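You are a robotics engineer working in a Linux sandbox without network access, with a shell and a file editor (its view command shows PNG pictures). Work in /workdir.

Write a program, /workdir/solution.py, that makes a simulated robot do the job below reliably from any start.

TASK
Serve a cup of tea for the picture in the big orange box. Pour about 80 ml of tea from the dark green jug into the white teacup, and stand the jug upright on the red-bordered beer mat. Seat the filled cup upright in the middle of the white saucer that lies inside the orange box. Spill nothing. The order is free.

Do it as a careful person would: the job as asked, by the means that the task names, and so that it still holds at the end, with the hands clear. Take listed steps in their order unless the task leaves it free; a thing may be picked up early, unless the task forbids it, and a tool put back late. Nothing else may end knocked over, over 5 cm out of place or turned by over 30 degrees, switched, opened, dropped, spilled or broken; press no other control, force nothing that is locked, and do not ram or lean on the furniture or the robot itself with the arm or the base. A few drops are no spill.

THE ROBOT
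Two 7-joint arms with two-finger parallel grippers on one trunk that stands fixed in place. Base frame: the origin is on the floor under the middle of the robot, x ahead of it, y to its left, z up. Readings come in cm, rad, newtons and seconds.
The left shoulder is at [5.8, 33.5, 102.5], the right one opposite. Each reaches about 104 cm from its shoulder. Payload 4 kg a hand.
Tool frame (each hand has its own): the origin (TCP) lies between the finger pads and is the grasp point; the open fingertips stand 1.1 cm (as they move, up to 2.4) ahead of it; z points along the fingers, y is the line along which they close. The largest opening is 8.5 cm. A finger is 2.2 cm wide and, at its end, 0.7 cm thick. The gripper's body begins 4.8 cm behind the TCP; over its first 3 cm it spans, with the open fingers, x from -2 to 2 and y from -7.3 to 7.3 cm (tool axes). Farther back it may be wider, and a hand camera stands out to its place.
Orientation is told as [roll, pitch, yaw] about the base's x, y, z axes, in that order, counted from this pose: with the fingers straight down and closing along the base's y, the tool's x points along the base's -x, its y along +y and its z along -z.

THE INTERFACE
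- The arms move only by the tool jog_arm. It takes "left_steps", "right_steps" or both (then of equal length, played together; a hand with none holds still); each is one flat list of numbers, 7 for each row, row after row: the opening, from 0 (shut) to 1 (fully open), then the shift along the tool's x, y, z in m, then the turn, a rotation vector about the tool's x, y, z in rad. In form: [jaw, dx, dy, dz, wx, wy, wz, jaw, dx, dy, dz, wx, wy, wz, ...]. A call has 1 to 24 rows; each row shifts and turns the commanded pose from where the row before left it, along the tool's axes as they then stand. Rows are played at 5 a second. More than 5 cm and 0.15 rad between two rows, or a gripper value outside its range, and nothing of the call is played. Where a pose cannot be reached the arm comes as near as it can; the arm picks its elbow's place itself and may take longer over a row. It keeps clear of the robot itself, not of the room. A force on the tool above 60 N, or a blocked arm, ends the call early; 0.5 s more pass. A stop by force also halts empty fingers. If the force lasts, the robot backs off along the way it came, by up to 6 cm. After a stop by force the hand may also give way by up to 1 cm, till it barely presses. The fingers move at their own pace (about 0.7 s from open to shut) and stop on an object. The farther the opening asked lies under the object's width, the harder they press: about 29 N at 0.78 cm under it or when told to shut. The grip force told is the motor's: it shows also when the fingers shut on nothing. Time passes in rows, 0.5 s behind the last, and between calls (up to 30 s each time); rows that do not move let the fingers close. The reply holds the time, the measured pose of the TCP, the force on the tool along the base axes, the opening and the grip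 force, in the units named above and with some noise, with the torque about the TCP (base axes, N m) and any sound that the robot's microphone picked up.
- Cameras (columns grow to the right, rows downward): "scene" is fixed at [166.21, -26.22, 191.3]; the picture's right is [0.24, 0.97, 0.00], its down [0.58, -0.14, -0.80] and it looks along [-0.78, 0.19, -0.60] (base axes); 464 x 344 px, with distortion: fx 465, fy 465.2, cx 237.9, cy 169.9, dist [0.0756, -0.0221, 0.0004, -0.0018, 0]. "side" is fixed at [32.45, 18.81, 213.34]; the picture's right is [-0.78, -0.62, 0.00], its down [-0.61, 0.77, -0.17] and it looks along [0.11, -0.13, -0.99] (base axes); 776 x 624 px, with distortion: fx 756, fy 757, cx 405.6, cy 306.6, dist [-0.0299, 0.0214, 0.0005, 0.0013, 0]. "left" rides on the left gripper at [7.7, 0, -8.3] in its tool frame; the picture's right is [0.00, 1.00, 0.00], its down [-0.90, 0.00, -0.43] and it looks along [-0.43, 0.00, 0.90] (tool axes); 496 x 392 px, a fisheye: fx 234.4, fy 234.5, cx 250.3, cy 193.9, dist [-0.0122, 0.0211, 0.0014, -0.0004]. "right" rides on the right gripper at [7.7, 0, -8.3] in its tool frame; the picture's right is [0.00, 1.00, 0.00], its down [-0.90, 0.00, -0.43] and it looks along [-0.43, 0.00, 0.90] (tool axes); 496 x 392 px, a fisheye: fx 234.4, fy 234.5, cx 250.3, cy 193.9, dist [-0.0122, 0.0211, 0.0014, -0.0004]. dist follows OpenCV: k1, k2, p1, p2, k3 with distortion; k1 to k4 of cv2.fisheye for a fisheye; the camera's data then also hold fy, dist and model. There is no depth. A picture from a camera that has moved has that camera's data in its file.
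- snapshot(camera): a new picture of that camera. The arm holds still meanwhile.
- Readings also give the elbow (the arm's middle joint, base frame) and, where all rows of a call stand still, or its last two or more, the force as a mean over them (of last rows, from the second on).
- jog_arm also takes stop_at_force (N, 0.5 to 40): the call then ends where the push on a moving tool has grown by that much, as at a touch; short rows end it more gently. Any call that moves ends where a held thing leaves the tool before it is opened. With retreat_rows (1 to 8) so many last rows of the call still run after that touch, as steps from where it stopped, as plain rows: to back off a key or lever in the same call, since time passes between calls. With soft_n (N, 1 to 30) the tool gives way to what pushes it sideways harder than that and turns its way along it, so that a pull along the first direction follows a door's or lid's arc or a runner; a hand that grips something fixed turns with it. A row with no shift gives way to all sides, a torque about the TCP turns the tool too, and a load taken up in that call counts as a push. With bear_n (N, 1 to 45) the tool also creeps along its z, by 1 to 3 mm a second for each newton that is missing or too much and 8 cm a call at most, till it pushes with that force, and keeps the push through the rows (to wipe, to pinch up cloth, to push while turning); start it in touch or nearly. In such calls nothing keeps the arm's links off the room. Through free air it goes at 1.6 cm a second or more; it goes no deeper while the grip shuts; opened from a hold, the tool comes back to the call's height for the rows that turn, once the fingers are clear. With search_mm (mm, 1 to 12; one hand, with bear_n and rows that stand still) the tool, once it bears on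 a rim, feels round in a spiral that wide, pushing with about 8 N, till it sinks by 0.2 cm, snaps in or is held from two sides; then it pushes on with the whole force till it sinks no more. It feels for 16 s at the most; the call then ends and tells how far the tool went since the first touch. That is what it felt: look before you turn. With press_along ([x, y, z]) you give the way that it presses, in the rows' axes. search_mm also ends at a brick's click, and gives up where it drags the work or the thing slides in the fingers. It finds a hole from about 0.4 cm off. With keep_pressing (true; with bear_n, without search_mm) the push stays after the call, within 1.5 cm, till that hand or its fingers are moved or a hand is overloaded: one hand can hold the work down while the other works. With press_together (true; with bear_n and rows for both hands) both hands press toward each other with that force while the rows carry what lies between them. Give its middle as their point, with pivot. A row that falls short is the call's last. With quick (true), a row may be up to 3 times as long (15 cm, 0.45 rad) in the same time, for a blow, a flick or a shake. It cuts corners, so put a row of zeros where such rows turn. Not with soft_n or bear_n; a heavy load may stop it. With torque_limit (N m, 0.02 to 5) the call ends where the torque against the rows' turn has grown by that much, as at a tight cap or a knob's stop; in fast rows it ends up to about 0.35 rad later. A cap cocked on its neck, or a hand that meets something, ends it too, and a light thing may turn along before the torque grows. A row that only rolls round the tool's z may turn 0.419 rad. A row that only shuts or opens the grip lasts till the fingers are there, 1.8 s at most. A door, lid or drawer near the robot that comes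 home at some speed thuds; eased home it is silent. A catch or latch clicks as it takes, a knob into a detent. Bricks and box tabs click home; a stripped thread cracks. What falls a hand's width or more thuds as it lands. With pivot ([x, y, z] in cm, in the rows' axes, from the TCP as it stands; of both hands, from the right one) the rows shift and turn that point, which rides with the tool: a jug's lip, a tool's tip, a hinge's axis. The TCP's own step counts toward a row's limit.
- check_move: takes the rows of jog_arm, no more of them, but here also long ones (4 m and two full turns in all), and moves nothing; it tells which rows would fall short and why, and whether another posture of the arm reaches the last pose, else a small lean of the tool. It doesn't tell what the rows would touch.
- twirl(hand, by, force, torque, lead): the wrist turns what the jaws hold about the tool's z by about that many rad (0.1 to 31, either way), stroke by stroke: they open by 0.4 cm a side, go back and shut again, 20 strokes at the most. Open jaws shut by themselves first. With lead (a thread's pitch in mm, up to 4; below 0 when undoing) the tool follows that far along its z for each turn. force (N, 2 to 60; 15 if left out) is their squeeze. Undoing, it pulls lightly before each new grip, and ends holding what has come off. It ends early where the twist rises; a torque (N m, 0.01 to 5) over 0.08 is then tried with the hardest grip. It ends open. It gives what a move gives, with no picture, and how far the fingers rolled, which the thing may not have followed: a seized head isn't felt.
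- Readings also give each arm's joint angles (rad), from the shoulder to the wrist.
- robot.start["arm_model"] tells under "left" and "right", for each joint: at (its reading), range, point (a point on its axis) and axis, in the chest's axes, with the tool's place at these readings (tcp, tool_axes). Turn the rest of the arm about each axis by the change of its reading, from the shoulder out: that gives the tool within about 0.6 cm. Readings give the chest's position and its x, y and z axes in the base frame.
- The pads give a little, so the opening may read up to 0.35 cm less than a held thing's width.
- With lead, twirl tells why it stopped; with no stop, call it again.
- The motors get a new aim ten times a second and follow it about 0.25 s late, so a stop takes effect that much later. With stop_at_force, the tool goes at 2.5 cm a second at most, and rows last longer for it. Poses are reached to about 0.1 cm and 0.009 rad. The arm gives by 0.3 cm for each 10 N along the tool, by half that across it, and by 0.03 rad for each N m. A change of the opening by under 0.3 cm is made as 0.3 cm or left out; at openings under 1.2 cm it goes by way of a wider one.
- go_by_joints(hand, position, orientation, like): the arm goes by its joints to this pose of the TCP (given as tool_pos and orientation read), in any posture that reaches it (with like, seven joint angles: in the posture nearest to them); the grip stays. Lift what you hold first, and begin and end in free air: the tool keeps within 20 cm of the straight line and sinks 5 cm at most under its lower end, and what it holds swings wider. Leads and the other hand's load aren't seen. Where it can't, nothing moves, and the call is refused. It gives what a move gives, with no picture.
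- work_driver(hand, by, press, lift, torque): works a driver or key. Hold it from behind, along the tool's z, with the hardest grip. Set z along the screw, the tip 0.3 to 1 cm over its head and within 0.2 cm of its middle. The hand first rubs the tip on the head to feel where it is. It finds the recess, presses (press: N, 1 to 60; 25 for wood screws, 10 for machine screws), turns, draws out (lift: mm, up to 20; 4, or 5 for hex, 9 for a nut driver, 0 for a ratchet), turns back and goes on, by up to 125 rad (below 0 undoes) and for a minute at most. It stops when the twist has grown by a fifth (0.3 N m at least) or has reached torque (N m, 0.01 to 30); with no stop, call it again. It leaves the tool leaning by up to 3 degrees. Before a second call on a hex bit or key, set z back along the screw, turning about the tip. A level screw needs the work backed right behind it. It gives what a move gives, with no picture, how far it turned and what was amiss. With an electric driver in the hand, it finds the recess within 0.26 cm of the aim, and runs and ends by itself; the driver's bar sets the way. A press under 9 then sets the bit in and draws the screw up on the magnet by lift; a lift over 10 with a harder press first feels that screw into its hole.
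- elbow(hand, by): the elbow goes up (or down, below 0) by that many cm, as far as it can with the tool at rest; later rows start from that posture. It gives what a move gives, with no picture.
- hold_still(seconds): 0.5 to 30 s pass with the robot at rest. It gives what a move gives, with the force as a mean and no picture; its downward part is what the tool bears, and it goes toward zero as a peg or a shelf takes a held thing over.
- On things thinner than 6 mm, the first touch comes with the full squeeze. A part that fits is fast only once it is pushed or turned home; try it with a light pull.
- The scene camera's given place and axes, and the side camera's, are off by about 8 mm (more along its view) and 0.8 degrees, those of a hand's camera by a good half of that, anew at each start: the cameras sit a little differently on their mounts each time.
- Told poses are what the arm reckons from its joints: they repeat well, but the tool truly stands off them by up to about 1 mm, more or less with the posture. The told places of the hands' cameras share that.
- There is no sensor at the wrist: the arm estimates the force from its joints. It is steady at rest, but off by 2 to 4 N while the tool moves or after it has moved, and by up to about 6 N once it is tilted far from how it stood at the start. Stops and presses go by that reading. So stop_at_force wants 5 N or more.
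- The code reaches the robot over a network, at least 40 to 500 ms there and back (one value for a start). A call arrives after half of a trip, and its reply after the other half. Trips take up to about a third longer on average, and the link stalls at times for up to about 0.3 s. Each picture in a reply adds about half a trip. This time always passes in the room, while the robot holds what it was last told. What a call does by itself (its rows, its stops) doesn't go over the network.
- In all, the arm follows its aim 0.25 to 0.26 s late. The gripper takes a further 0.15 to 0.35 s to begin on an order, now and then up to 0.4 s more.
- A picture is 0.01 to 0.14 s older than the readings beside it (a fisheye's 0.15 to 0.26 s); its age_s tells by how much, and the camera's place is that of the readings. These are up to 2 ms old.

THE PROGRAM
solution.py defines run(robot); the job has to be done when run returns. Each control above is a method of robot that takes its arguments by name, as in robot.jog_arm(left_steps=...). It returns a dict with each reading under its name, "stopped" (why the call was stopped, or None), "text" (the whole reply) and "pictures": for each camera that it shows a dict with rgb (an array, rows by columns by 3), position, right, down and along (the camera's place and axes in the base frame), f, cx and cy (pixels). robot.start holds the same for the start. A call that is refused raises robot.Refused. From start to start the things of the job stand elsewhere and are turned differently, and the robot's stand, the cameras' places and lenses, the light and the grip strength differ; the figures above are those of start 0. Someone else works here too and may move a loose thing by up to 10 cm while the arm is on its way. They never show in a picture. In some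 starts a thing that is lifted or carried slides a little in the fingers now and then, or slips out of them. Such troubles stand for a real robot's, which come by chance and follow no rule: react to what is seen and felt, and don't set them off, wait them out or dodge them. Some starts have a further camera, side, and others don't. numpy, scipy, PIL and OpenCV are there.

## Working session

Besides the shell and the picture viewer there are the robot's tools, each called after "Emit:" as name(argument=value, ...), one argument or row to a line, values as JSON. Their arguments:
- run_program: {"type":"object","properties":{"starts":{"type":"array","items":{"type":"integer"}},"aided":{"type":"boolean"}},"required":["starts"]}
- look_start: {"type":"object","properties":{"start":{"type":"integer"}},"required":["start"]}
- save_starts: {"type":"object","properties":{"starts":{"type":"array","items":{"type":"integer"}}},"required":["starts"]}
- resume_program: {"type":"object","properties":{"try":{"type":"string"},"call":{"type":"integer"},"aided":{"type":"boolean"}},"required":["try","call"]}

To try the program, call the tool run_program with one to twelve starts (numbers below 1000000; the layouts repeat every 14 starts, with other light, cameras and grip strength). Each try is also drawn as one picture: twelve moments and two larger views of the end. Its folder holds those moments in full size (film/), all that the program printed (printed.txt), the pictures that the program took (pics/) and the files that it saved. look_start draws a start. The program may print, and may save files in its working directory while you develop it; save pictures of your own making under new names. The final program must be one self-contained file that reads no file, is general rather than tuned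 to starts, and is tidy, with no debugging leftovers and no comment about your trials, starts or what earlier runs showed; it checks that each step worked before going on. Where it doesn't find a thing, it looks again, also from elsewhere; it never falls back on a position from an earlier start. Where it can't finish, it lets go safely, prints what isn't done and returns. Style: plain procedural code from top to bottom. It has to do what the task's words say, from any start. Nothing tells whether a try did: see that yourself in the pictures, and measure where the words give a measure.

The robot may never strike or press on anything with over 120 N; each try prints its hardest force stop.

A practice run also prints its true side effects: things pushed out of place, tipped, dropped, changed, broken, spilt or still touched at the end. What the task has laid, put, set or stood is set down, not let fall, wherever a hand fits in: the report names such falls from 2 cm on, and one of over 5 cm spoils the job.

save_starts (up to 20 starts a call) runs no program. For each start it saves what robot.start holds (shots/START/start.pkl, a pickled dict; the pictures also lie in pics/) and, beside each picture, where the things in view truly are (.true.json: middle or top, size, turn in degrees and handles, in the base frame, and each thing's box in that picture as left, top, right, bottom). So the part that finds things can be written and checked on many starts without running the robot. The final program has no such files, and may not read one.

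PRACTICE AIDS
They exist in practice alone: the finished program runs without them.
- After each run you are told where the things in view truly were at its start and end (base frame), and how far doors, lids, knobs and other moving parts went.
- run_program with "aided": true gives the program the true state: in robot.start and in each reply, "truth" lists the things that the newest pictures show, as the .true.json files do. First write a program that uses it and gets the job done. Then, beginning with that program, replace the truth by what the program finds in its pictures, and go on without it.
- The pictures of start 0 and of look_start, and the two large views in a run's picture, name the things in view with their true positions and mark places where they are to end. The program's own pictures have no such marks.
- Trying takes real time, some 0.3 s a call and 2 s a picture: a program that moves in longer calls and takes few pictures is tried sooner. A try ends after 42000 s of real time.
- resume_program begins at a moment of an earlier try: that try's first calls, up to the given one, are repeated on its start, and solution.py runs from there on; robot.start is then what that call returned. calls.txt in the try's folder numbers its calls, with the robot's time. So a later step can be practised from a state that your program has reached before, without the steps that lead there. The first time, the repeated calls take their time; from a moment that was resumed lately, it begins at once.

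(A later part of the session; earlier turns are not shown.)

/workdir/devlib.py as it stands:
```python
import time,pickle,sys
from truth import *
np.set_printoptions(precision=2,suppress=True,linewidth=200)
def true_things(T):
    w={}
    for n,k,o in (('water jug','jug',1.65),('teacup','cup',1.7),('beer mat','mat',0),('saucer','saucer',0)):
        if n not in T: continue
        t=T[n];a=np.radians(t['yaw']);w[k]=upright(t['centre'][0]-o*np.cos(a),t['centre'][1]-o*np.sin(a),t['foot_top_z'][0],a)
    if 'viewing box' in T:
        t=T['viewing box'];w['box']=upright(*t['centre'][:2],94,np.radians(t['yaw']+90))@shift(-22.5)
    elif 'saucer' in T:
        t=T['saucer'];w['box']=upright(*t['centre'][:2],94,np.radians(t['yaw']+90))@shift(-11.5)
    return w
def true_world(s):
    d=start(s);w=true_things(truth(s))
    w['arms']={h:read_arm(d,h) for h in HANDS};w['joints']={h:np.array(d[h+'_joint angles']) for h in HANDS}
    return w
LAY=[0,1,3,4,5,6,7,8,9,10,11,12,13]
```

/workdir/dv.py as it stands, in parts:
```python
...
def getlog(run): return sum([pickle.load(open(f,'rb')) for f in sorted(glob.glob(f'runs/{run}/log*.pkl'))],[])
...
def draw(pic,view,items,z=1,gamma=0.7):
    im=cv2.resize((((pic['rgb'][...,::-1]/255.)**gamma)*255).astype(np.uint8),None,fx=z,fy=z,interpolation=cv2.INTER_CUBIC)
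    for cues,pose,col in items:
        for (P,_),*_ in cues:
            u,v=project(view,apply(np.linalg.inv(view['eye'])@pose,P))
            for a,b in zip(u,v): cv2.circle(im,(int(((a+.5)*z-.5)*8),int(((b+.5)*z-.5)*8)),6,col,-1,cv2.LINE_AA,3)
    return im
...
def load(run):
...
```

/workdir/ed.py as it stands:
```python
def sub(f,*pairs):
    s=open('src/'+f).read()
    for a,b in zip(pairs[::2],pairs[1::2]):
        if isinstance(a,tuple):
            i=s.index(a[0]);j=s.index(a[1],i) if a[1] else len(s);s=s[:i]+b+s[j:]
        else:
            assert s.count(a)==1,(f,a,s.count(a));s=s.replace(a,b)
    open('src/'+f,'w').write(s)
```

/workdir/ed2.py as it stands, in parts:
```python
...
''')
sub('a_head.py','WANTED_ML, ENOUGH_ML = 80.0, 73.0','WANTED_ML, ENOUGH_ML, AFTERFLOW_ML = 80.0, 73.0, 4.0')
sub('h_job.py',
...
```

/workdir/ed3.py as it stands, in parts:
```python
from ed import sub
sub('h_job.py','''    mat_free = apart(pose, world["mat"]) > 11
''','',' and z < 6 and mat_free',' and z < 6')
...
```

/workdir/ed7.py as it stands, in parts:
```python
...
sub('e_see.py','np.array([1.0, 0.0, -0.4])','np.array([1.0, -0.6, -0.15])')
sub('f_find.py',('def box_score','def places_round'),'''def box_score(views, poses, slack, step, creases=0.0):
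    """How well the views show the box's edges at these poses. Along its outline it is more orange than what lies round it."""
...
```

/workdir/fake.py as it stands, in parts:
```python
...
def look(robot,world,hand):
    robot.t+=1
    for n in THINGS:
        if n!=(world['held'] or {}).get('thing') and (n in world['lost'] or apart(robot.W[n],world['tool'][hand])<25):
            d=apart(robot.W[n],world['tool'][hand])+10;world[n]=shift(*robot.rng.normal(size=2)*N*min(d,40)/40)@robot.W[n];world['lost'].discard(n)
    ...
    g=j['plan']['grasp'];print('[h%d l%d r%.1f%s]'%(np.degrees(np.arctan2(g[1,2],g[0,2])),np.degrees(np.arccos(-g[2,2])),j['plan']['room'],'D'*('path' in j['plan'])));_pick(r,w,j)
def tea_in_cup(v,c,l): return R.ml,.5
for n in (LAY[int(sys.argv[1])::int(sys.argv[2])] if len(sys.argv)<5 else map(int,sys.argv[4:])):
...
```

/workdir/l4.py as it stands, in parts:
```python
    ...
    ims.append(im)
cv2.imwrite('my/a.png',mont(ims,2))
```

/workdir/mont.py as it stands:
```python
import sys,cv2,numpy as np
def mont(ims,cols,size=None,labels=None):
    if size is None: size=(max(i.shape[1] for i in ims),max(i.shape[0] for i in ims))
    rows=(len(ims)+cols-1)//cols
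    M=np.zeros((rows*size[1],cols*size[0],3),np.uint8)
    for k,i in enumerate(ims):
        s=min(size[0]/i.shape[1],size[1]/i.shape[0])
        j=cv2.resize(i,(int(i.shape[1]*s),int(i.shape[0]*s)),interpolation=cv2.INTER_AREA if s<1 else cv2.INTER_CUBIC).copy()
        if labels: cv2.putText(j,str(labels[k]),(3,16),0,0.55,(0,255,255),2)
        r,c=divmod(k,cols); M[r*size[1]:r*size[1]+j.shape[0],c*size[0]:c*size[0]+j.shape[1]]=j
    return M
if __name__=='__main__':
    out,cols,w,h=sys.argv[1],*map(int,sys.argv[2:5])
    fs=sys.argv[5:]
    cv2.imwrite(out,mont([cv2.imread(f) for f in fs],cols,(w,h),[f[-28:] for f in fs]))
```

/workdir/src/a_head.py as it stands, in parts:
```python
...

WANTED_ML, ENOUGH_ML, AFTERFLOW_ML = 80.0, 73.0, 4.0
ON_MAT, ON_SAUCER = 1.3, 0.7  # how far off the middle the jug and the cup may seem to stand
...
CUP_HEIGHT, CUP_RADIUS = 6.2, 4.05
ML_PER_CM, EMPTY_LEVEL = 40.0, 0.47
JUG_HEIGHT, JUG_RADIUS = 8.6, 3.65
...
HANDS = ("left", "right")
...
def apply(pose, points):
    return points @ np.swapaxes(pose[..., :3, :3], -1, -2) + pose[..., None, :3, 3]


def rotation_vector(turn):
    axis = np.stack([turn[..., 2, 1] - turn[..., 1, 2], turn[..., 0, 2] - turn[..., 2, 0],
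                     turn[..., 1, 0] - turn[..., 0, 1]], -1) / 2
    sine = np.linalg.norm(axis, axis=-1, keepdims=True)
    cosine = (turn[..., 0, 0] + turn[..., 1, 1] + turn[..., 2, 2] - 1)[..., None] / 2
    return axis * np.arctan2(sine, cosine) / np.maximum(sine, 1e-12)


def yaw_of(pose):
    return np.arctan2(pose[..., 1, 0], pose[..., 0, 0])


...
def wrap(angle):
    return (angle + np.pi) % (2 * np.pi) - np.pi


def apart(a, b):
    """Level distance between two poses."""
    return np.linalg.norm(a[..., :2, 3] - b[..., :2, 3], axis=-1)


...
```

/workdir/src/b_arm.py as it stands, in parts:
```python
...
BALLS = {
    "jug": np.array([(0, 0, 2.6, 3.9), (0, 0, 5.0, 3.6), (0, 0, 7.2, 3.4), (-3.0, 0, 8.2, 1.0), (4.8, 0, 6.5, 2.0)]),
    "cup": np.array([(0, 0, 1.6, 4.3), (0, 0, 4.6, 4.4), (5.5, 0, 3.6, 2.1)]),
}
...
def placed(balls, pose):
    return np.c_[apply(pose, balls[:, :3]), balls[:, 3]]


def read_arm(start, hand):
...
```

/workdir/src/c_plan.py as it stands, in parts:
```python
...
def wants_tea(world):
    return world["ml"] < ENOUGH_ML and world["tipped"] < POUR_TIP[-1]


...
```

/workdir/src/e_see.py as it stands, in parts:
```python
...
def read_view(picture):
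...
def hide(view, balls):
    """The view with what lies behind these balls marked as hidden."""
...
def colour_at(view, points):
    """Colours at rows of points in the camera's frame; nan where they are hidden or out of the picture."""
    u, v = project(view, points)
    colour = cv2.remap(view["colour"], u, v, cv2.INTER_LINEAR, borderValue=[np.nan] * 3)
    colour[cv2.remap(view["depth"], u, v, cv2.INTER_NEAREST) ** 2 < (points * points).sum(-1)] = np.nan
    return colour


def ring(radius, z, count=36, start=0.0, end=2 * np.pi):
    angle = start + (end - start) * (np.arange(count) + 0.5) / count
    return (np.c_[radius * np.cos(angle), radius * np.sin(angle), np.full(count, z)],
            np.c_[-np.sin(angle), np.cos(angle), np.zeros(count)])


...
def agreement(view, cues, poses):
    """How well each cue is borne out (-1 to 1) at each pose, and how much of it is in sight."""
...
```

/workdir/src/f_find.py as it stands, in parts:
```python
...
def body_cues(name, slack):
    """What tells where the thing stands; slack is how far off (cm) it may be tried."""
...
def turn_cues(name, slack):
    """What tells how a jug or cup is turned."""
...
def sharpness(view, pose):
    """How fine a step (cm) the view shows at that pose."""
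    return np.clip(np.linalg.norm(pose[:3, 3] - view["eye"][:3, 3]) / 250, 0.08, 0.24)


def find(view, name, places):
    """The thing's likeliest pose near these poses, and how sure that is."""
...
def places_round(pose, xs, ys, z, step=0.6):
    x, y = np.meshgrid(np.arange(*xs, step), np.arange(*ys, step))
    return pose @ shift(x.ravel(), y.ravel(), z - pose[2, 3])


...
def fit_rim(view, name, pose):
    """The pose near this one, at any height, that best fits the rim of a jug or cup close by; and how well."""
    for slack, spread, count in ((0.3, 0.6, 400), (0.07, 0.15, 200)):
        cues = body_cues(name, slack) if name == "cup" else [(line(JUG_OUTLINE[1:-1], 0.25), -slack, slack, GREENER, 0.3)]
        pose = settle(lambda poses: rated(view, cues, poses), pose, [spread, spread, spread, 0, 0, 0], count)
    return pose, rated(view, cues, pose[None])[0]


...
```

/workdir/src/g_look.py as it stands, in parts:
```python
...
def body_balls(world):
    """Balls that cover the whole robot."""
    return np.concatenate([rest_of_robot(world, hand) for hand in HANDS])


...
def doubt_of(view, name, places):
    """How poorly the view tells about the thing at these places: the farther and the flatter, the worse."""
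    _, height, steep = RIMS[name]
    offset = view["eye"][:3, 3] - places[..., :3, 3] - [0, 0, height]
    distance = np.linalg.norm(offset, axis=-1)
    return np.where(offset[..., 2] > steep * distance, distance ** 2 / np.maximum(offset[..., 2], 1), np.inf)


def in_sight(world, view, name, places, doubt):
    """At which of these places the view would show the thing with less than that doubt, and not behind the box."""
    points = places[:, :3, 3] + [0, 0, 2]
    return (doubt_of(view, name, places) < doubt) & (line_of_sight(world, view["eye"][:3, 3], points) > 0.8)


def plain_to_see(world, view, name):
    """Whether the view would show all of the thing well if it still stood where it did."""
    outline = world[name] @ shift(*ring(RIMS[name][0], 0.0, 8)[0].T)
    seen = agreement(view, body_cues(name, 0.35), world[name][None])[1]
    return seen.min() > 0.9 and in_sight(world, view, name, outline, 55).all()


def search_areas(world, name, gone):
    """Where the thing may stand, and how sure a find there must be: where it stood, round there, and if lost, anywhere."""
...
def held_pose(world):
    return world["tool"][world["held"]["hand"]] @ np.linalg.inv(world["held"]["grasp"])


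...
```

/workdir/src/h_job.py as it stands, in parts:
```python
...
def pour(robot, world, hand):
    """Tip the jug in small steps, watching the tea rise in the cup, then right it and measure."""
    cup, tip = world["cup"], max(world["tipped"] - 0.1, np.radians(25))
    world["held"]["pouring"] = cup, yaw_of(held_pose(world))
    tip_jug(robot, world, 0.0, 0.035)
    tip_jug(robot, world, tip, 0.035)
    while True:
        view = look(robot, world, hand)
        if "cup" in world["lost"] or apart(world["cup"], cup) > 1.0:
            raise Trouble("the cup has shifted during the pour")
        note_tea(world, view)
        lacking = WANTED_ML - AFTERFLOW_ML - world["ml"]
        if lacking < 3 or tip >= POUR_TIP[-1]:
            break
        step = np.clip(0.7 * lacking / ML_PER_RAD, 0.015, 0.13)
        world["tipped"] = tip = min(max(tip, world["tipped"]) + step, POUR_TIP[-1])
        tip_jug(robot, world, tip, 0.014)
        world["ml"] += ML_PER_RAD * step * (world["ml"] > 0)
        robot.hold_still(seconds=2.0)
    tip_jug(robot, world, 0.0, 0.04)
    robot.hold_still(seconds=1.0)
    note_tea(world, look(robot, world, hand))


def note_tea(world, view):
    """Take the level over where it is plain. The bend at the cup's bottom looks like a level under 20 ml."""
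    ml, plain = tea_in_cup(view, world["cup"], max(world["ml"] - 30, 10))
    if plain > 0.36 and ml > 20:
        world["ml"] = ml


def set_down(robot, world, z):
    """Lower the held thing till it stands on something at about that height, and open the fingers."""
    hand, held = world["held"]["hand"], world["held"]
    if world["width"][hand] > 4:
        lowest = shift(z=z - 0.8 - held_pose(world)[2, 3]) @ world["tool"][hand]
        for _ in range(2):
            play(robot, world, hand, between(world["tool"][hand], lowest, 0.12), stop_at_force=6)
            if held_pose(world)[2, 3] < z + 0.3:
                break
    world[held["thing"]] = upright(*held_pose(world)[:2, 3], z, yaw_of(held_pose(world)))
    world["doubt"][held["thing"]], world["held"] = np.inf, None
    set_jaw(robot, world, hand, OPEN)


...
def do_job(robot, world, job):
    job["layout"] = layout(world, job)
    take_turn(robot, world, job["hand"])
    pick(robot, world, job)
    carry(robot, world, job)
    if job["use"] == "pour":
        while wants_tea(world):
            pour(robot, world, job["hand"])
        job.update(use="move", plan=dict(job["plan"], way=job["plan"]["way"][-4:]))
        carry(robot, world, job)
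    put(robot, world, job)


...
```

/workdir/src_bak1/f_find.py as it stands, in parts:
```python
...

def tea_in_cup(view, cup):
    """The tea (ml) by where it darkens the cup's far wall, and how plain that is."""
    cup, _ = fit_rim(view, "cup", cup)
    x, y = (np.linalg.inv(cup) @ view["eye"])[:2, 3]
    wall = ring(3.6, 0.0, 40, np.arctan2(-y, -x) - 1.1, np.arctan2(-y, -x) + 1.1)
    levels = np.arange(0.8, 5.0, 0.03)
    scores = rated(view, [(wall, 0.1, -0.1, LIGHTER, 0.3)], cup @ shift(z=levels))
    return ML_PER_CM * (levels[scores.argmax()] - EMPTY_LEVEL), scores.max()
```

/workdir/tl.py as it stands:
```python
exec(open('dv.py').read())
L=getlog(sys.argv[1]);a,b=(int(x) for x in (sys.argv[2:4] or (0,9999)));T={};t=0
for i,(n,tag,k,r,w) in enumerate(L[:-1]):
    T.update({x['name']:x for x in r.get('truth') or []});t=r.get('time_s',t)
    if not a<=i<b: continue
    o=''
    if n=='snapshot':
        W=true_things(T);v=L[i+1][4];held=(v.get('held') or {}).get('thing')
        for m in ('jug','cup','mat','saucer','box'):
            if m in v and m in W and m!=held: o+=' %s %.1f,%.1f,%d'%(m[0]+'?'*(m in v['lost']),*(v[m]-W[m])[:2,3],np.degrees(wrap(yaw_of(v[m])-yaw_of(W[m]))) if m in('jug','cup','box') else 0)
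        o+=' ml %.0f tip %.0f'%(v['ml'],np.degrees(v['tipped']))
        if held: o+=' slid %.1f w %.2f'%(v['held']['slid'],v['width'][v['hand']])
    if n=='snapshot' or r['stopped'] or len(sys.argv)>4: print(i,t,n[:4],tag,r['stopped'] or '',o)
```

```bash
cd /workdir && export OMP_NUM_THREADS=1; cat > /tmp/e.py <<'E'
from ed import sub
sub('f_find.py',('def tea_in_cup',None),'''def tea_in_cup(view, cup):
    """The tea (ml) by how far under the rim it darkens the cup's far wall; None unless both its edge and its tint are plain."""
    cup, _ = fit_rim(view, "cup", cup)
    x, y = (np.linalg.inv(cup) @ view["eye"])[:2, 3]
    arc = ring(1.0, 0.0, 40, np.arctan2(-y, -x) - 0.9, np.arctan2(-y, -x) + 0.9)[0]
    z = np.arange(-1.5, 6.6, 0.02)
    wall = arc * (3.53 + 0.028 * z[:, None, None]) + z[:, None, None] * [0, 0, 1]
    red, green, _ = np.moveaxis(np.nan_to_num(colour_at(view, apply(np.linalg.inv(view["eye"]) @ cup, wall))), -1, 0)
    tint = np.median((red - green)[z < 0.3]) - np.median((red - green)[np.abs(z - 4.8) < 0.8])
    light = cv2.GaussianBlur(np.exp(green), (1, 0), 0, sigmaY=3)
    slope = np.gradient(light, z, axis=0)
    edge = np.median(slope / np.roll(light, -12, 0), 1) * (np.abs(z - 3.0) < 2.2)
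    if edge.max() < 0.7 or tint < 0.2:
        return None
    near = np.abs(z - z[edge.argmax()]) < 0.3
    level = z[np.argmax((slope / light[near][-1]).mean(1) * near)]
    rim = z[np.argmin((slope / light[z > 5.5][0]).mean(1) * (z > 5.6))]
    return ML_PER_CM * (EMPTY_DEPTH - rim + level)
''')
sub('a_head.py','ML_PER_CM, EMPTY_LEVEL = 40.0, 0.47','ML_PER_CM, EMPTY_DEPTH = 40.0, 5.58','80.0, 73.0, 4.0','80.0, 73.0, 2.0')
sub('h_job.py',('def note_tea','def set_down'),'',
'''        note_tea(world, view)
''','''        world["ml"] = tea_in_cup(view, world["cup"]) or world["ml"]
''',
'''    note_tea(world, look(robot, world, hand))''','''    world["ml"] = tea_in_cup(look(robot, world, hand), world["cup"]) or world["ml"]''',
'''        while wants_tea(world):
            pour(robot, world, job["hand"])''','''        for _ in range(3):
            if wants_tea(world):
                pour(robot, world, job["hand"])''')
E
python /tmp/e.py; sed -i 's/def tea_in_cup(v,c,l): return R.ml,.5/def tea_in_cup(v,c): return R.ml/' fake.py; cat > l5.py <<'E'
exec(open('dv.py').read())
D=pickle.load(open('/tmp/pour.pkl','rb'))
for run,S in D.items():
    o=[]
    for x in S[:16]:
        v=dict(read_view(dict(x['pic'],rgb=x['rgb'])),eye=x['eye']);m=tea_in_cup(v,x['cup'])
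        o.append('%.0f°%.0f'%(x['tilt'],m) if m else '.')
    if S: print(run[9:],' '.join(o))
E
python l5.py; python tl.py 020_start219 0 60 | grep -v check_box | cut -c1-170
```

```text
1 . . . . .
11 . . . . . . 54°26 59°54 64°75 66°82 0°86
19 . . . . . . . 59°40 64°68 67°76 68°87 0°85
26 . . . . . . . 59°34 64°57 69°70 72°78 73°86 0°90
3 . . . . . . 54°18 59°35 64°64 68°74 69°83 0°78
4 . . . . . . .
6 . . . . . . . 59°24 64°45 69°66 73°75 74°81 0°85
8 . . . . . . . 59°47 64°67 68°87 0°90
9 . . . . . . . . 64°39 69°54 74°67 76°75 78°80 0°81
210 . . . . . 62°23 70°60 73°70 74°75 75°83 0°80
211 . . . . . 62°36 70°64 71°75 0°79
213 . . . . 55°30 62°69 63°74 0°81
214 . . . . .
215 . . . . . 62°22 70°58 74°71 76°84 0°82
216 . . . . . 62°30 70°59 73°69 74°78 0°73 68°74 0°73 68°74 0°73 68°74 0°73
217 . . . . . 62°17 70°61 73°74 0°71 67°69 74°77 0°73 68°72 0°74 68°73 0°74
218 . . . . . 62°46 69°70 70°77 0°82
220 . . . . . 62°28 . 70°64 72°74 73°76 0°78
221 . . . . . 62°48 68°76 0°78 62°77 0°78 62°77 0°78 62°77 0°78 63°76 0°78
223 . . . . . 62°19 70°53 74°66 77°74 0°81
1 0.0 snap locate_box   ml 0 tip 0
2 0.0 snap locate_box   ml 0 tip 0
3 0.0 snap locate_box/fixed_view   ml 0 tip 0
4 0.0 snap locate_box/fixed_view   b 0.9,0.3,0 ml 0 tip 0
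18 41.6 snap survey/look_at/look_round   j 0.1,0.3,1 m -0.1,0.1,0 b 0.0,0.3,0 ml 0 tip 0
21 47.5 snap survey/look_at/look_round   j -0.0,0.3,1 m -0.2,0.1,0 b -0.1,0.6,0 ml 0 tip 0
24 53.2 snap survey/look_at/look_round   j 0.1,0.3,1 c -0.0,0.3,-1 m -0.2,0.1,0 b -0.1,0.3,0 ml 0 tip 0
34 76.8 snap survey/look_at/look_round   j 0.1,0.3,1 c -0.0,0.3,-1 m -0.2,0.1,0 s -0.2,0.2,0 b -0.1,0.4,0 ml 0 tip 0
43 104.2 snap pick/look_round   j 0.1,0.3,1 c -0.0,-0.1,0 m -0.2,0.1,0 s -0.2,0.2,0 b -0.0,0.3,0 ml 0 tip 0
46 111.7 snap pick   j 0.1,0.3,1 c 0.0,-0.1,-142 m -0.2,0.1,0 s -0.2,0.2,0 b -0.0,0.3,0 ml 0 tip 0
56 166.4 snap pick/look_round   j 0.1,0.3,1 c 0.0,-0.1,1 m -0.2,0.1,0 s -0.2,0.2,0 b 0.2,0.0,0 ml 0 tip 0
```

```bash
cd /workdir && export OMP_NUM_THREADS=1; cat > y1.py <<'E'
# all snapshots at which the estimated yaw of jug/cup is off by >12 deg, or position >1.2
exec(open('dv.py').read())
ims=[]
for run in sys.argv[1:]:
    last={}
    for i,tag,v,p,w,a,W in load(run):
        if not v['fisheye']: continue
        for n in ('jug','cup'):
            if n in a and n in W and n!=(a['held'] or {}).get('thing') and n not in a['lost'] and (n not in w or not np.allclose(w[n],a[n])):
                e=np.degrees(wrap(yaw_of(a[n])-yaw_of(W[n])));d=apart(a[n],W[n])
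                if abs(e)>10 or d>1.2:
                    ww=dict(w,arms=ARMS) if 0 else None
                    print(run[9:],i,tag,n,'yaw err %.0f pos %.1f doubt %.0f'%(e,d,a['doubt'][n]))
                    if last.get(n,0)<2:
                        last[n]=last.get(n,0)+1
                        im=draw(p,v,[(turn_cues(n,.1),a[n],(0,255,0)),(turn_cues(n,.1),W[n],(255,0,0))],1,.7);cv2.putText(im,'%s %d %s'%(run[9:],i,n),(2,20),0,.6,(0,255,255),2);ims.append(im)
cv2.imwrite('my/a.png',mont(ims[:12],3))
E
python y1.py $(ls runs | grep ^020) | awk '{k=$1" "$3" "$4; c[k]++; if (c[k]<3) print}'
```

```text
217 18 survey/look_at/look_round jug yaw err 14 pos 0.1 doubt 56
219 46 pick cup yaw err -143 pos 0.1 doubt 13
219 63 pick cup yaw err -143 pos 0.1 doubt 13
220 18 survey/look_at/look_round cup yaw err -98 pos 0.5 doubt 36
220 296 survey/look_at/look_round jug yaw err 1 pos 1.3 doubt 34
223 256 pick/look_round cup yaw err 69 pos 0.3 doubt 21
223 286 pick/look_round cup yaw err 69 pos 0.3 doubt 21
```

View /workdir/my/a.png

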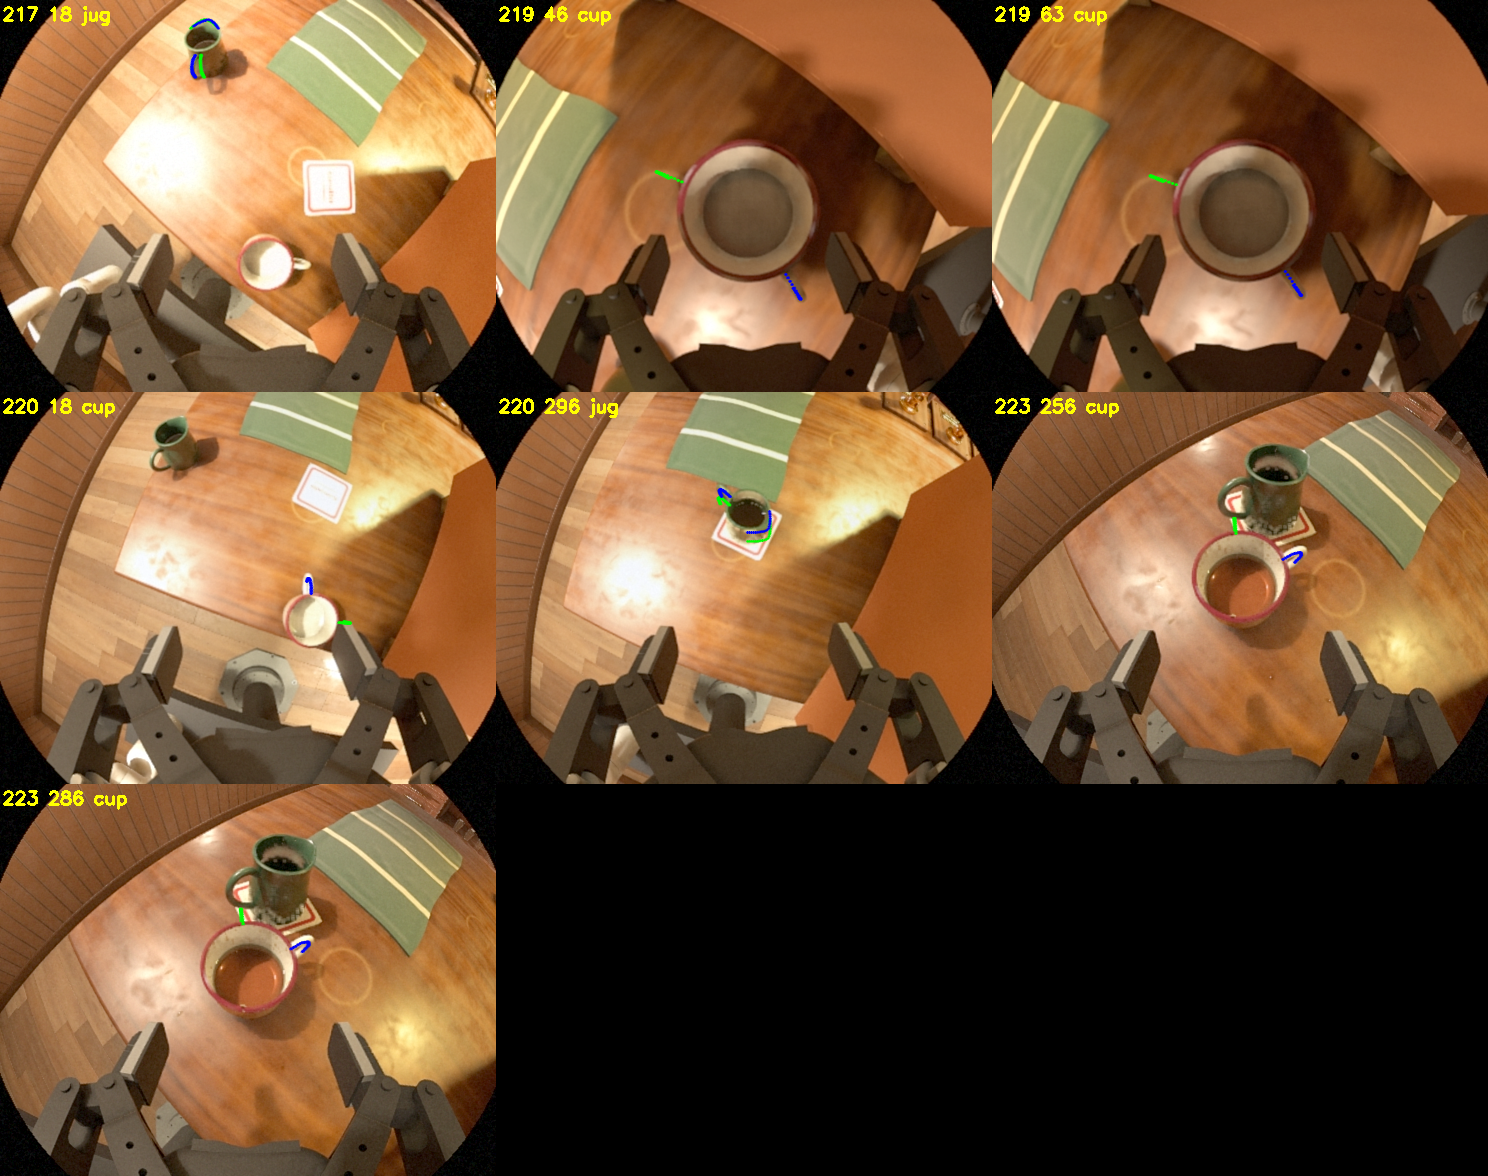

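```bash
cd /workdir && export OMP_NUM_THREADS=1; python tl.py 020_start213 100 175 | grep -v check_box | cut -c1-150; echo; python tl.py 020_start215 100 250 | grep -v -E "check_box|carry" | cut -c1-150
```

```text
100 159.6 snap carry/look_round   c 0.0,-0.1,0 m 0.2,-0.2,0 s 0.2,-0.2,0 b 0.1,0.4,0 ml 77 tip 63 slid 0.0 w 6.62
103 162.8 snap carry/look_round   c 0.0,-0.1,0 m 0.2,-0.2,0 s 0.2,-0.2,0 b 0.1,0.4,0 ml 77 tip 63 slid 0.0 w 6.62
105 168.5 jog_ put/set_down stopped in row 13 (left hand): the force on the tool changed by as much as was asked; the commanded pose now lies on the r
108 173.7 snap put   j 0.0,-0.0,-1 c 0.0,-0.1,0 m 0.2,-0.2,0 s 0.2,-0.2,0 b 0.1,0.4,0 ml 77 tip 63
127 220.9 snap pick/look_round   j 0.0,-0.0,-1 c? 0.0,-0.1,0 m 0.2,-0.2,0 s 0.2,-0.2,0 b 1.0,-0.9,0 ml 77 tip 63
131 226.9 snap survey/look_at/look_round   j 0.0,-0.0,-1 c 0.4,0.1,0 m 0.2,-0.2,0 s 0.2,-0.2,0 b 0.8,-0.9,0 ml 77 tip 63
135 241.4 snap pick/look_round   j 0.0,-0.0,-1 c? 0.4,0.1,0 m 0.2,-0.2,0 s 0.2,-0.2,0 b 0.9,-1.0,0 ml 77 tip 63
140 250.4 snap survey/look_at/look_round   j 0.0,-0.0,-1 c -0.3,-0.2,0 m 0.2,-0.2,0 s 0.2,-0.2,0 b 0.7,-0.8,0 ml 77 tip 63
144 265.6 snap pick/look_round   j 0.0,-0.0,-1 c -0.4,-0.2,0 m 0.2,-0.2,0 s 0.2,-0.2,0 b 0.7,-0.8,0 ml 77 tip 63
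147 271.9 snap pick   j 0.0,-0.0,-1 c -0.3,-0.1,0 m 0.2,-0.2,0 s 0.2,-0.2,0 b 0.7,-0.8,0 ml 77 tip 63
150 278.0 snap pick   j 0.0,-0.0,-1 m 0.2,-0.2,0 s 0.2,-0.2,0 b 0.7,-0.8,0 ml 77 tip 63 slid 0.0 w 8.06
153 280.0 snap carry/look_round   j 0.0,-0.0,-1 m 0.2,-0.2,0 s 0.2,-0.2,0 b 0.7,-0.8,0 ml 77 tip 63 slid 0.0 w 8.06
156 283.2 snap carry/look_round   j 0.0,-0.0,-1 m 0.2,-0.2,0 s 0.2,-0.2,0 b 0.7,-0.8,0 ml 77 tip 63 slid 0.0 w 8.06
159 286.4 snap carry/look_round   j 0.0,-0.0,-1 m 0.2,-0.2,0 s 0.2,-0.2,0 b 0.7,-0.8,0 ml 77 tip 63 slid 0.0 w 8.06
162 289.5 snap carry/look_round   j 0.0,-0.0,-1 m 0.2,-0.2,0 s 0.2,-0.2,0 b 0.7,-0.8,0 ml 77 tip 63 slid 0.0 w 8.06
165 292.7 snap carry/look_round   j 0.0,-0.0,-1 m 0.2,-0.2,0 s 0.2,-0.2,0 b 0.7,-0.8,0 ml 77 tip 63 slid 0.0 w 8.06
168 295.7 snap carry/look_round   j 0.0,-0.0,-1 m 0.2,-0.2,0 s 0.2,-0.2,0 b 0.7,-0.8,0 ml 77 tip 63 slid 0.0 w 8.06
171 298.7 snap carry/look_round   j 0.0,-0.0,-1 m 0.2,-0.2,0 s -0.1,-0.0,0 b 0.7,-0.8,0 ml 77 tip 63 slid 0.0 w 8.06
174 302.2 snap carry/look_round   j 0.0,-0.0,-1 m 0.2,-0.2,0 s 0.0,-0.1,0 b 0.7,-0.8,0 ml 77 tip 63 slid 0.0 w 8.06

101 182.2 snap pick   j 0.0,-0.1,-1 c 0.2,0.3,-1 m -0.2,-0.1,0 s -1.0,0.1,0 b 0.1,0.1,0 ml 82 tip 75
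104 187.9 snap pick   c -0.1,-0.0,2 m -0.4,-0.0,0 s -1.0,0.1,0 b 0.1,0.1,0 ml 82 tip 75 slid 0.0 w 6.36
121 208.5 jog_ put/set_down stopped in row 12 (left hand): the force on the tool changed by as much as was asked; the commanded pose now lies on the r
122 210.9 jog_ put/set_down stopped in row 9 (left hand): the force on the tool changed by as much as was asked; the commanded pose now lies on the ro
125 216.2 snap put   j 0.2,-0.2,-1 c 0.1,-0.0,0 m 0.1,-0.1,0 s -1.0,0.1,0 b 0.1,0.1,0 ml 82 tip 75
140 259.8 snap pick/look_round   j 0.2,-0.2,-1 c -0.4,0.2,1 m 0.1,-0.1,0 s -1.0,0.1,0 b 0.1,0.6,0 ml 82 tip 75
143 266.2 snap pick   j 0.2,-0.2,-1 c -0.3,0.2,0 m 0.1,-0.1,0 s -1.0,0.1,0 b 0.1,0.6,0 ml 82 tip 75
146 272.1 snap pick   j 0.2,-0.2,-1 m 0.1,-0.1,0 s -1.0,0.1,0 b 0.1,0.6,0 ml 82 tip 75 slid 0.0 w 8.09
181 310.0 jog_ put/set_down stopped in row 17 (right hand): the force on the tool changed by as much as was asked; the commanded pose now lies on the 
184 315.1 snap put   j 0.2,-0.2,-1 c -0.5,0.1,0 m 0.1,-0.1,0 s -0.6,0.4,0 b 0.1,0.6,0 ml 82 tip 75
188 322.1 snap pick/look_round   j 0.2,-0.2,-1 c -0.5,0.0,-2 m 0.1,-0.1,0 s -0.6,0.4,0 b 0.0,0.6,0 ml 82 tip 75
191 327.6 snap pick   j 0.2,-0.2,-1 c? -0.5,0.0,-2 m 0.1,-0.1,0 s -0.2,0.4,0 b 0.0,0.6,0 ml 82 tip 75
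196 335.0 snap survey/look_at/look_round   j 0.2,-0.2,-1 c -0.8,0.1,-2 m 0.1,-0.1,0 s -0.2,0.4,0 b 0.0,0.6,0 ml 82 tip 75
199 339.6 snap pick/look_round   j 0.2,-0.2,-1 c -0.5,0.0,0 m 0.1,-0.1,0 s -0.6,0.3,0 b 0.0,0.6,0 ml 82 tip 75
202 345.2 snap pick   j 0.2,-0.2,-1 c? -0.5,0.0,0 m 0.1,-0.1,0 s -0.6,0.2,0 b 0.0,0.6,0 ml 82 tip 75
205 348.4 snap survey/look_at/look_round   j 0.2,-0.2,-1 c -0.8,-0.0,-2 m 0.1,-0.1,0 s -0.6,0.2,0 b 0.1,0.6,0 ml 82 tip 75
208 352.9 snap pick/look_round   j 0.2,-0.2,-1 c -0.5,0.0,0 m 0.1,-0.1,0 s -0.7,0.3,0 b 0.1,0.6,0 ml 82 tip 75
211 358.6 snap pick   j 0.2,-0.2,-1 c? -0.5,0.0,0 m 0.1,-0.1,0 s -0.6,0.2,0 b 0.1,0.6,0 ml 82 tip 75
214 362.4 snap survey/look_at/look_round   j 0.2,-0.2,-1 c -0.9,-0.1,-2 m 0.1,-0.1,0 s -0.6,0.2,0 b 0.1,0.6,0 ml 82 tip 75
218 368.0 snap pick/look_round   j 0.2,-0.2,-1 c -0.5,0.0,-2 m 0.1,-0.1,0 s -0.6,0.3,0 b 0.1,0.6,0 ml 82 tip 75
221 373.7 snap pick   j 0.2,-0.2,-1 c? -0.5,0.0,-2 m 0.1,-0.1,0 s -0.6,0.2,0 b 0.1,0.6,0 ml 82 tip 75
224 377.1 snap survey/look_at/look_round   j 0.2,-0.2,-1 c -0.9,-0.1,-3 m 0.1,-0.1,0 s -0.6,0.2,0 b 0.1,0.6,0 ml 82 tip 75
227 381.3 snap pick/look_round   j 0.2,-0.2,-1 c -0.5,0.0,0 m 0.1,-0.1,0 s -0.7,0.3,0 b 0.1,0.6,0 ml 82 tip 75
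230 386.9 snap pick   j 0.2,-0.2,-1 c? -0.5,0.0,0 m 0.1,-0.1,0 s -0.6,0.2,0 b 0.1,0.6,0 ml 82 tip 75
233 390.6 snap survey/look_at/look_round   j 0.2,-0.2,-1 c -0.9,-0.1,-3 m 0.1,-0.1,0 s -0.6,0.2,0 b 0.1,0.6,0 ml 82 tip 75
237 397.4 snap pick/look_round   j 0.2,-0.2,-1 c -0.5,-0.1,0 m 0.1,-0.1,0 s -0.7,0.2,0 b 0.1,0.6,0 ml 82 tip 75
240 403.1 snap pick   j 0.2,-0.2,-1 c -0.4,-0.1,0 m 0.1,-0.1,0 s -0.7,0.2,0 b 0.1,0.6,0 ml 82 tip 75
243 409.2 snap pick   j 0.2,-0.2,-1 m 0.1,-0.1,0 s -0.7,0.2,0 b 0.1,0.6,0 ml 82 tip 75 slid 0.0 w 7.92
```

```bash
cd /workdir && export OMP_NUM_THREADS=1; cat > y2.py <<'E'
# y2.py run:idx:name ... cues at true pose and at fit, with scores
exec(open('dv.py').read())
ims=[]
for x in sys.argv[1:]:
    run,k,n=x.split(':');run=sorted(glob.glob('runs/*start'+run))[-1][5:];L=getlog(run)
    i,tag,v,p,w,a,W=[s for s in load(run) if s[0]==int(k)][0];w=dict(w,arms={h:read_arm(L[0][3],h) for h in HANDS})
    B=[body_balls(w)]+([placed(BALLS[w['held']['thing']],held_pose(w))] if w['held'] else [])
    if n in('mat','saucer'): B+=[placed(BALLS[t],w[t]) for t in BALLS if t in w and t!=(w['held'] or {}).get('thing')]
    v=hide(v,np.concatenate(B));P,sc=find(v,n,places_round(W[n],(-.61,.61),(-.61,.61),W[n][2,3]));c=body_cues(n,sharpness(v,P))
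    print(x,'score %.2f'%sc,*agreement(v,c,P[None]),'err',(P-W[n])[:3,3],'doubt %.0f'%doubt_of(v,n,P),'plain',plain_to_see(w,v,n))
    im=draw(p,v,[(c,P,(0,255,0))],1,.7);im[v['depth']<999]//=2;cv2.putText(im,x,(2,20),0,.6,(0,255,255),2);ims.append(im)
cv2.imwrite('my/a.png',mont(ims[:12],3))
E
python y2.py 213:127:cup 213:135:cup 213:144:cup 215:191:cup 215:240:cup 215:188:saucer; python tl.py 020_start210 0 170 | grep -v check_box | grep -B1 -A1 'm?' | cut -c1-150
```

```text
213:127:cup score 0.12 [[0.38 0.04]] [[1. 1.]] err [-0.02 -0.    0.  ] doubt 22 plain True
213:135:cup score 0.12 [[0.42 0.03]] [[1. 1.]] err [-0.18 -0.06  0.  ] doubt 22 plain True
213:144:cup score 0.55 [[0.61 0.53]] [[1. 1.]] err [-0.43 -0.15  0.  ] doubt 22 plain True
215:191:cup score 0.51 [[0.49 0.56]] [[1. 1.]] err [-0.32  0.    0.  ] doubt 14 plain True
215:240:cup score 0.55 [[0.54 0.57]] [[1. 1.]] err [-0.3  -0.05  0.  ] doubt 14 plain True
215:188:saucer score 0.49 [[0.66 0.8 ]] [[0.73 0.58]] err [-0.6   0.36  0.  ] doubt 24 plain False
99 185.8 snap carry/look_round   c 0.0,0.1,0 m -0.2,0.4,0 s -0.0,0.1,0 b 0.6,0.5,0 ml 0 tip 0 slid 0.0 w 6.53
102 189.2 snap carry/look_round   c -0.0,0.0,-1 m? -0.2,0.4,0 s -0.0,0.1,0 b 0.6,0.5,0 ml 0 tip 0 slid 0.0 w 6.53
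103 194.2 jog_ let_go/set_down stopped in row 16 (left hand): the force on the tool changed by as much as was asked; the commanded pose now lies on th
108 201.1 snap survey/look_at/look_round   j 0.2,0.1,0 c -0.0,0.0,-1 m? -0.2,0.4,0 s -0.0,0.1,0 b 0.6,0.5,0 ml 0 tip 0
112 208.7 snap survey/look_at/look_round   j 0.2,0.1,0 c -0.0,0.0,-1 m? -0.2,0.4,0 s -0.0,0.1,0 b 0.6,0.5,0 ml 0 tip 0
115 214.2 snap survey/look_at/look_round   j 0.0,0.1,0 c -0.0,0.0,-1 m? -0.2,0.4,0 s -0.0,0.1,0 b 0.2,0.3,0 ml 0 tip 0
118 219.4 snap survey/look_at/look_round   j 0.1,0.1,-2 c -0.0,0.0,-1 m? -0.2,0.4,0 s -0.0,0.1,0 b 0.3,0.0,0 ml 0 tip 0
121 224.2 snap survey/look_at/look_round   j 0.1,0.2,3 c -0.0,0.0,-1 m? -0.2,0.4,0 s -0.0,0.1,0 b 0.3,0.4,0 ml 0 tip 0
124 229.0 snap survey/look_at/look_round   j 0.1,0.2,3 c -0.0,0.0,-1 m 0.0,0.4,0 s -0.0,0.1,0 b 0.2,0.4,0 ml 0 tip 0
--
134 251.5 snap pick   c 0.0,-0.0,-2 m -0.1,0.1,0 s -0.0,0.1,0 b 0.3,0.4,0 ml 0 tip 0 slid 0.0 w 6.48
137 253.5 snap carry/look_round   c -0.0,0.0,-1 m? -0.1,0.1,0 s -0.0,0.1,0 b 0.3,0.4,0 ml 0 tip 0 slid 0.0 w 6.48
138 258.5 jog_ let_go/set_down stopped in row 16 (left hand): the force on the tool changed by as much as was asked; the commanded pose now lies on th
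```

View /workdir/my/a.png

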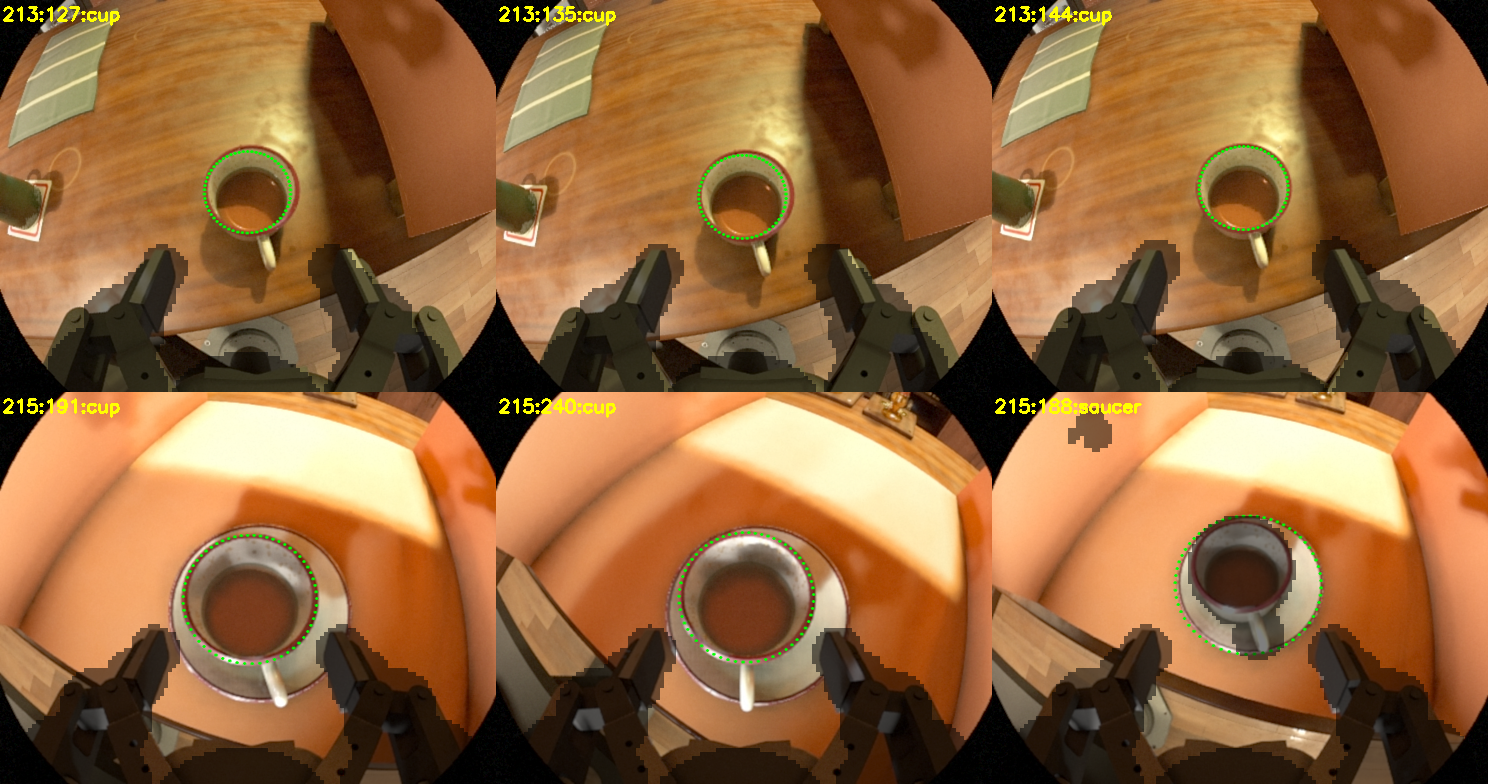

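```bash
cd /workdir && export OMP_NUM_THREADS=1; cat > y3.py <<'E'
exec(open('dv.py').read())
run='020_start215';L=getlog(run)
for i,tag,v,p,w,a,W in load(run):
    if i in (184,188,191,240):
        w=dict(w,arms={h:read_arm(L[0][3],h) for h in HANDS});v=hide(v,body_balls(w))
        print(i,'est z',w['cup'][2,3],'true',W['cup'][:3,3],'saucer',W['saucer'][:3,3],'est off',(w['cup']-w['saucer'])[:2,3])
        for places,sure in search_areas(w,'cup',True):
            P,s=find(v,'cup',places[in_sight(w,v,'cup',places,60)]);print('   ',(P-W['cup'])[:3,3],round(s,2),sure)
T=[t for l in L[183:192] for t in l[3].get('truth') or [] if t['name']=='teacup'];print(T[-1])
for run in sorted(glob.glob('runs/020*')):
    L=getlog(run[5:]);o={h:[] for h in HANDS}
    for l in L:
        w=l[4]
        for h in w.get('true_seat',{}):
            E=w['seat'][h]@np.linalg.inv(w['true_seat'][h]);E=np.linalg.inv(w['seat'][h])@w['true_seat'][h];e=np.r_[E[:3,3],np.degrees(rotation_vector(E))]
            if not o[h] or np.abs(e[:3]-o[h][-1][1][:3]).max()>.25: o[h].append((len(o[h]),e))
    for h in HANDS: print(run[-3:],h[0],' '.join('[%.1f %.1f %.1f]'%tuple(e[:3]) for _,e in o[h][:9]))
E
python y3.py
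```

```text
184 est z 101.2 true [ 56.33 -44.97 100.9 ] saucer [ 57.  -45.8 100.4] est off [0.03 0.06]
    [-0.46  0.08  0.3 ] 0.2 0.192
    [-0.46  0.08  0.3 ] 0.2 0.24
    [-15.19  -9.81  -6.9 ] 0.03 0.26
    [-0.48  0.07  0.3 ] 0.2 0.24
188 est z 101.2 true [ 56.33 -44.97 100.9 ] saucer [ 57.  -45.8 100.4] est off [-0.51  0.52]
    [-0.47  0.02  0.3 ] 0.3 0.192
    [-0.47  0.02  0.3 ] 0.3 0.24
191 est z 101.2 true [ 56.33 -44.97 100.9 ] saucer [ 57.  -45.8 100.4] est off [-0.55  0.48]
    [-0.37  0.36  0.3 ] 0.1 0.192
    [-0.37  0.36  0.3 ] 0.1 0.24
240 est z 101.2 true [ 56.33 -44.97 100.9 ] saucer [ 57.  -45.8 100.4] est off [-0.5   0.53]
    [-0.37 -0.06  0.3 ] 0.23 0.192
    [-0.37 -0.06  0.3 ] 0.23 0.24
{'name': 'teacup', 'centre': [54.9, -45.9, 104.0], 'size': [11.4, 8.0, 6.2], 'yaw': -147.0, 'tilt': 0, 'foot_top_z': [100.9, 107.1]}
210 l [0.1 0.0 0.3]
210 r [-0.4 0.2 0.2]
211 l [-0.5 0.5 0.1]
211 r [0.0 0.1 -0.4] [0.0 -0.1 -0.0]
213 l [-0.1 0.1 0.6]
213 r [-0.1 0.1 -0.6] [0.3 -0.8 -0.7] [-0.0 -0.3 -0.2] [-0.2 -0.6 0.5]
214 l [-0.5 0.3 0.7]
214 r [0.0 -0.5 0.4]
215 l [0.1 0.0 0.1]
215 r [0.3 -0.2 0.3]
216 l [0.1 -0.2 0.2]
216 r [-0.4 -0.7 -0.2] [-0.5 -1.0 -0.6] [-0.2 -0.4 -0.6] [-0.4 -0.7 -0.3]
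217 l [-0.0 0.2 0.4]
217 r [0.3 -0.5 -0.1] [-0.1 -0.1 0.4]
218 l [-0.2 0.5 0.2]
218 r [0.2 -0.1 0.7]
219 l [-0.1 0.1 0.4]
219 r [-0.1 -0.3 -0.2]
220 l [-0.1 0.0 -0.3] [-0.5 0.0 -0.3] [-0.2 -0.0 -0.3] [-0.5 0.0 -0.3]
220 r [-0.2 -0.4 -0.2]
221 l [0.6 0.1 0.1]
221 r [-0.5 -0.9 -0.1] [0.0 -0.2 0.9]
223 l [0.3 -0.2 -0.5] [0.2 -0.0 -0.2]
223 r [0.1 -0.2 0.7]
```

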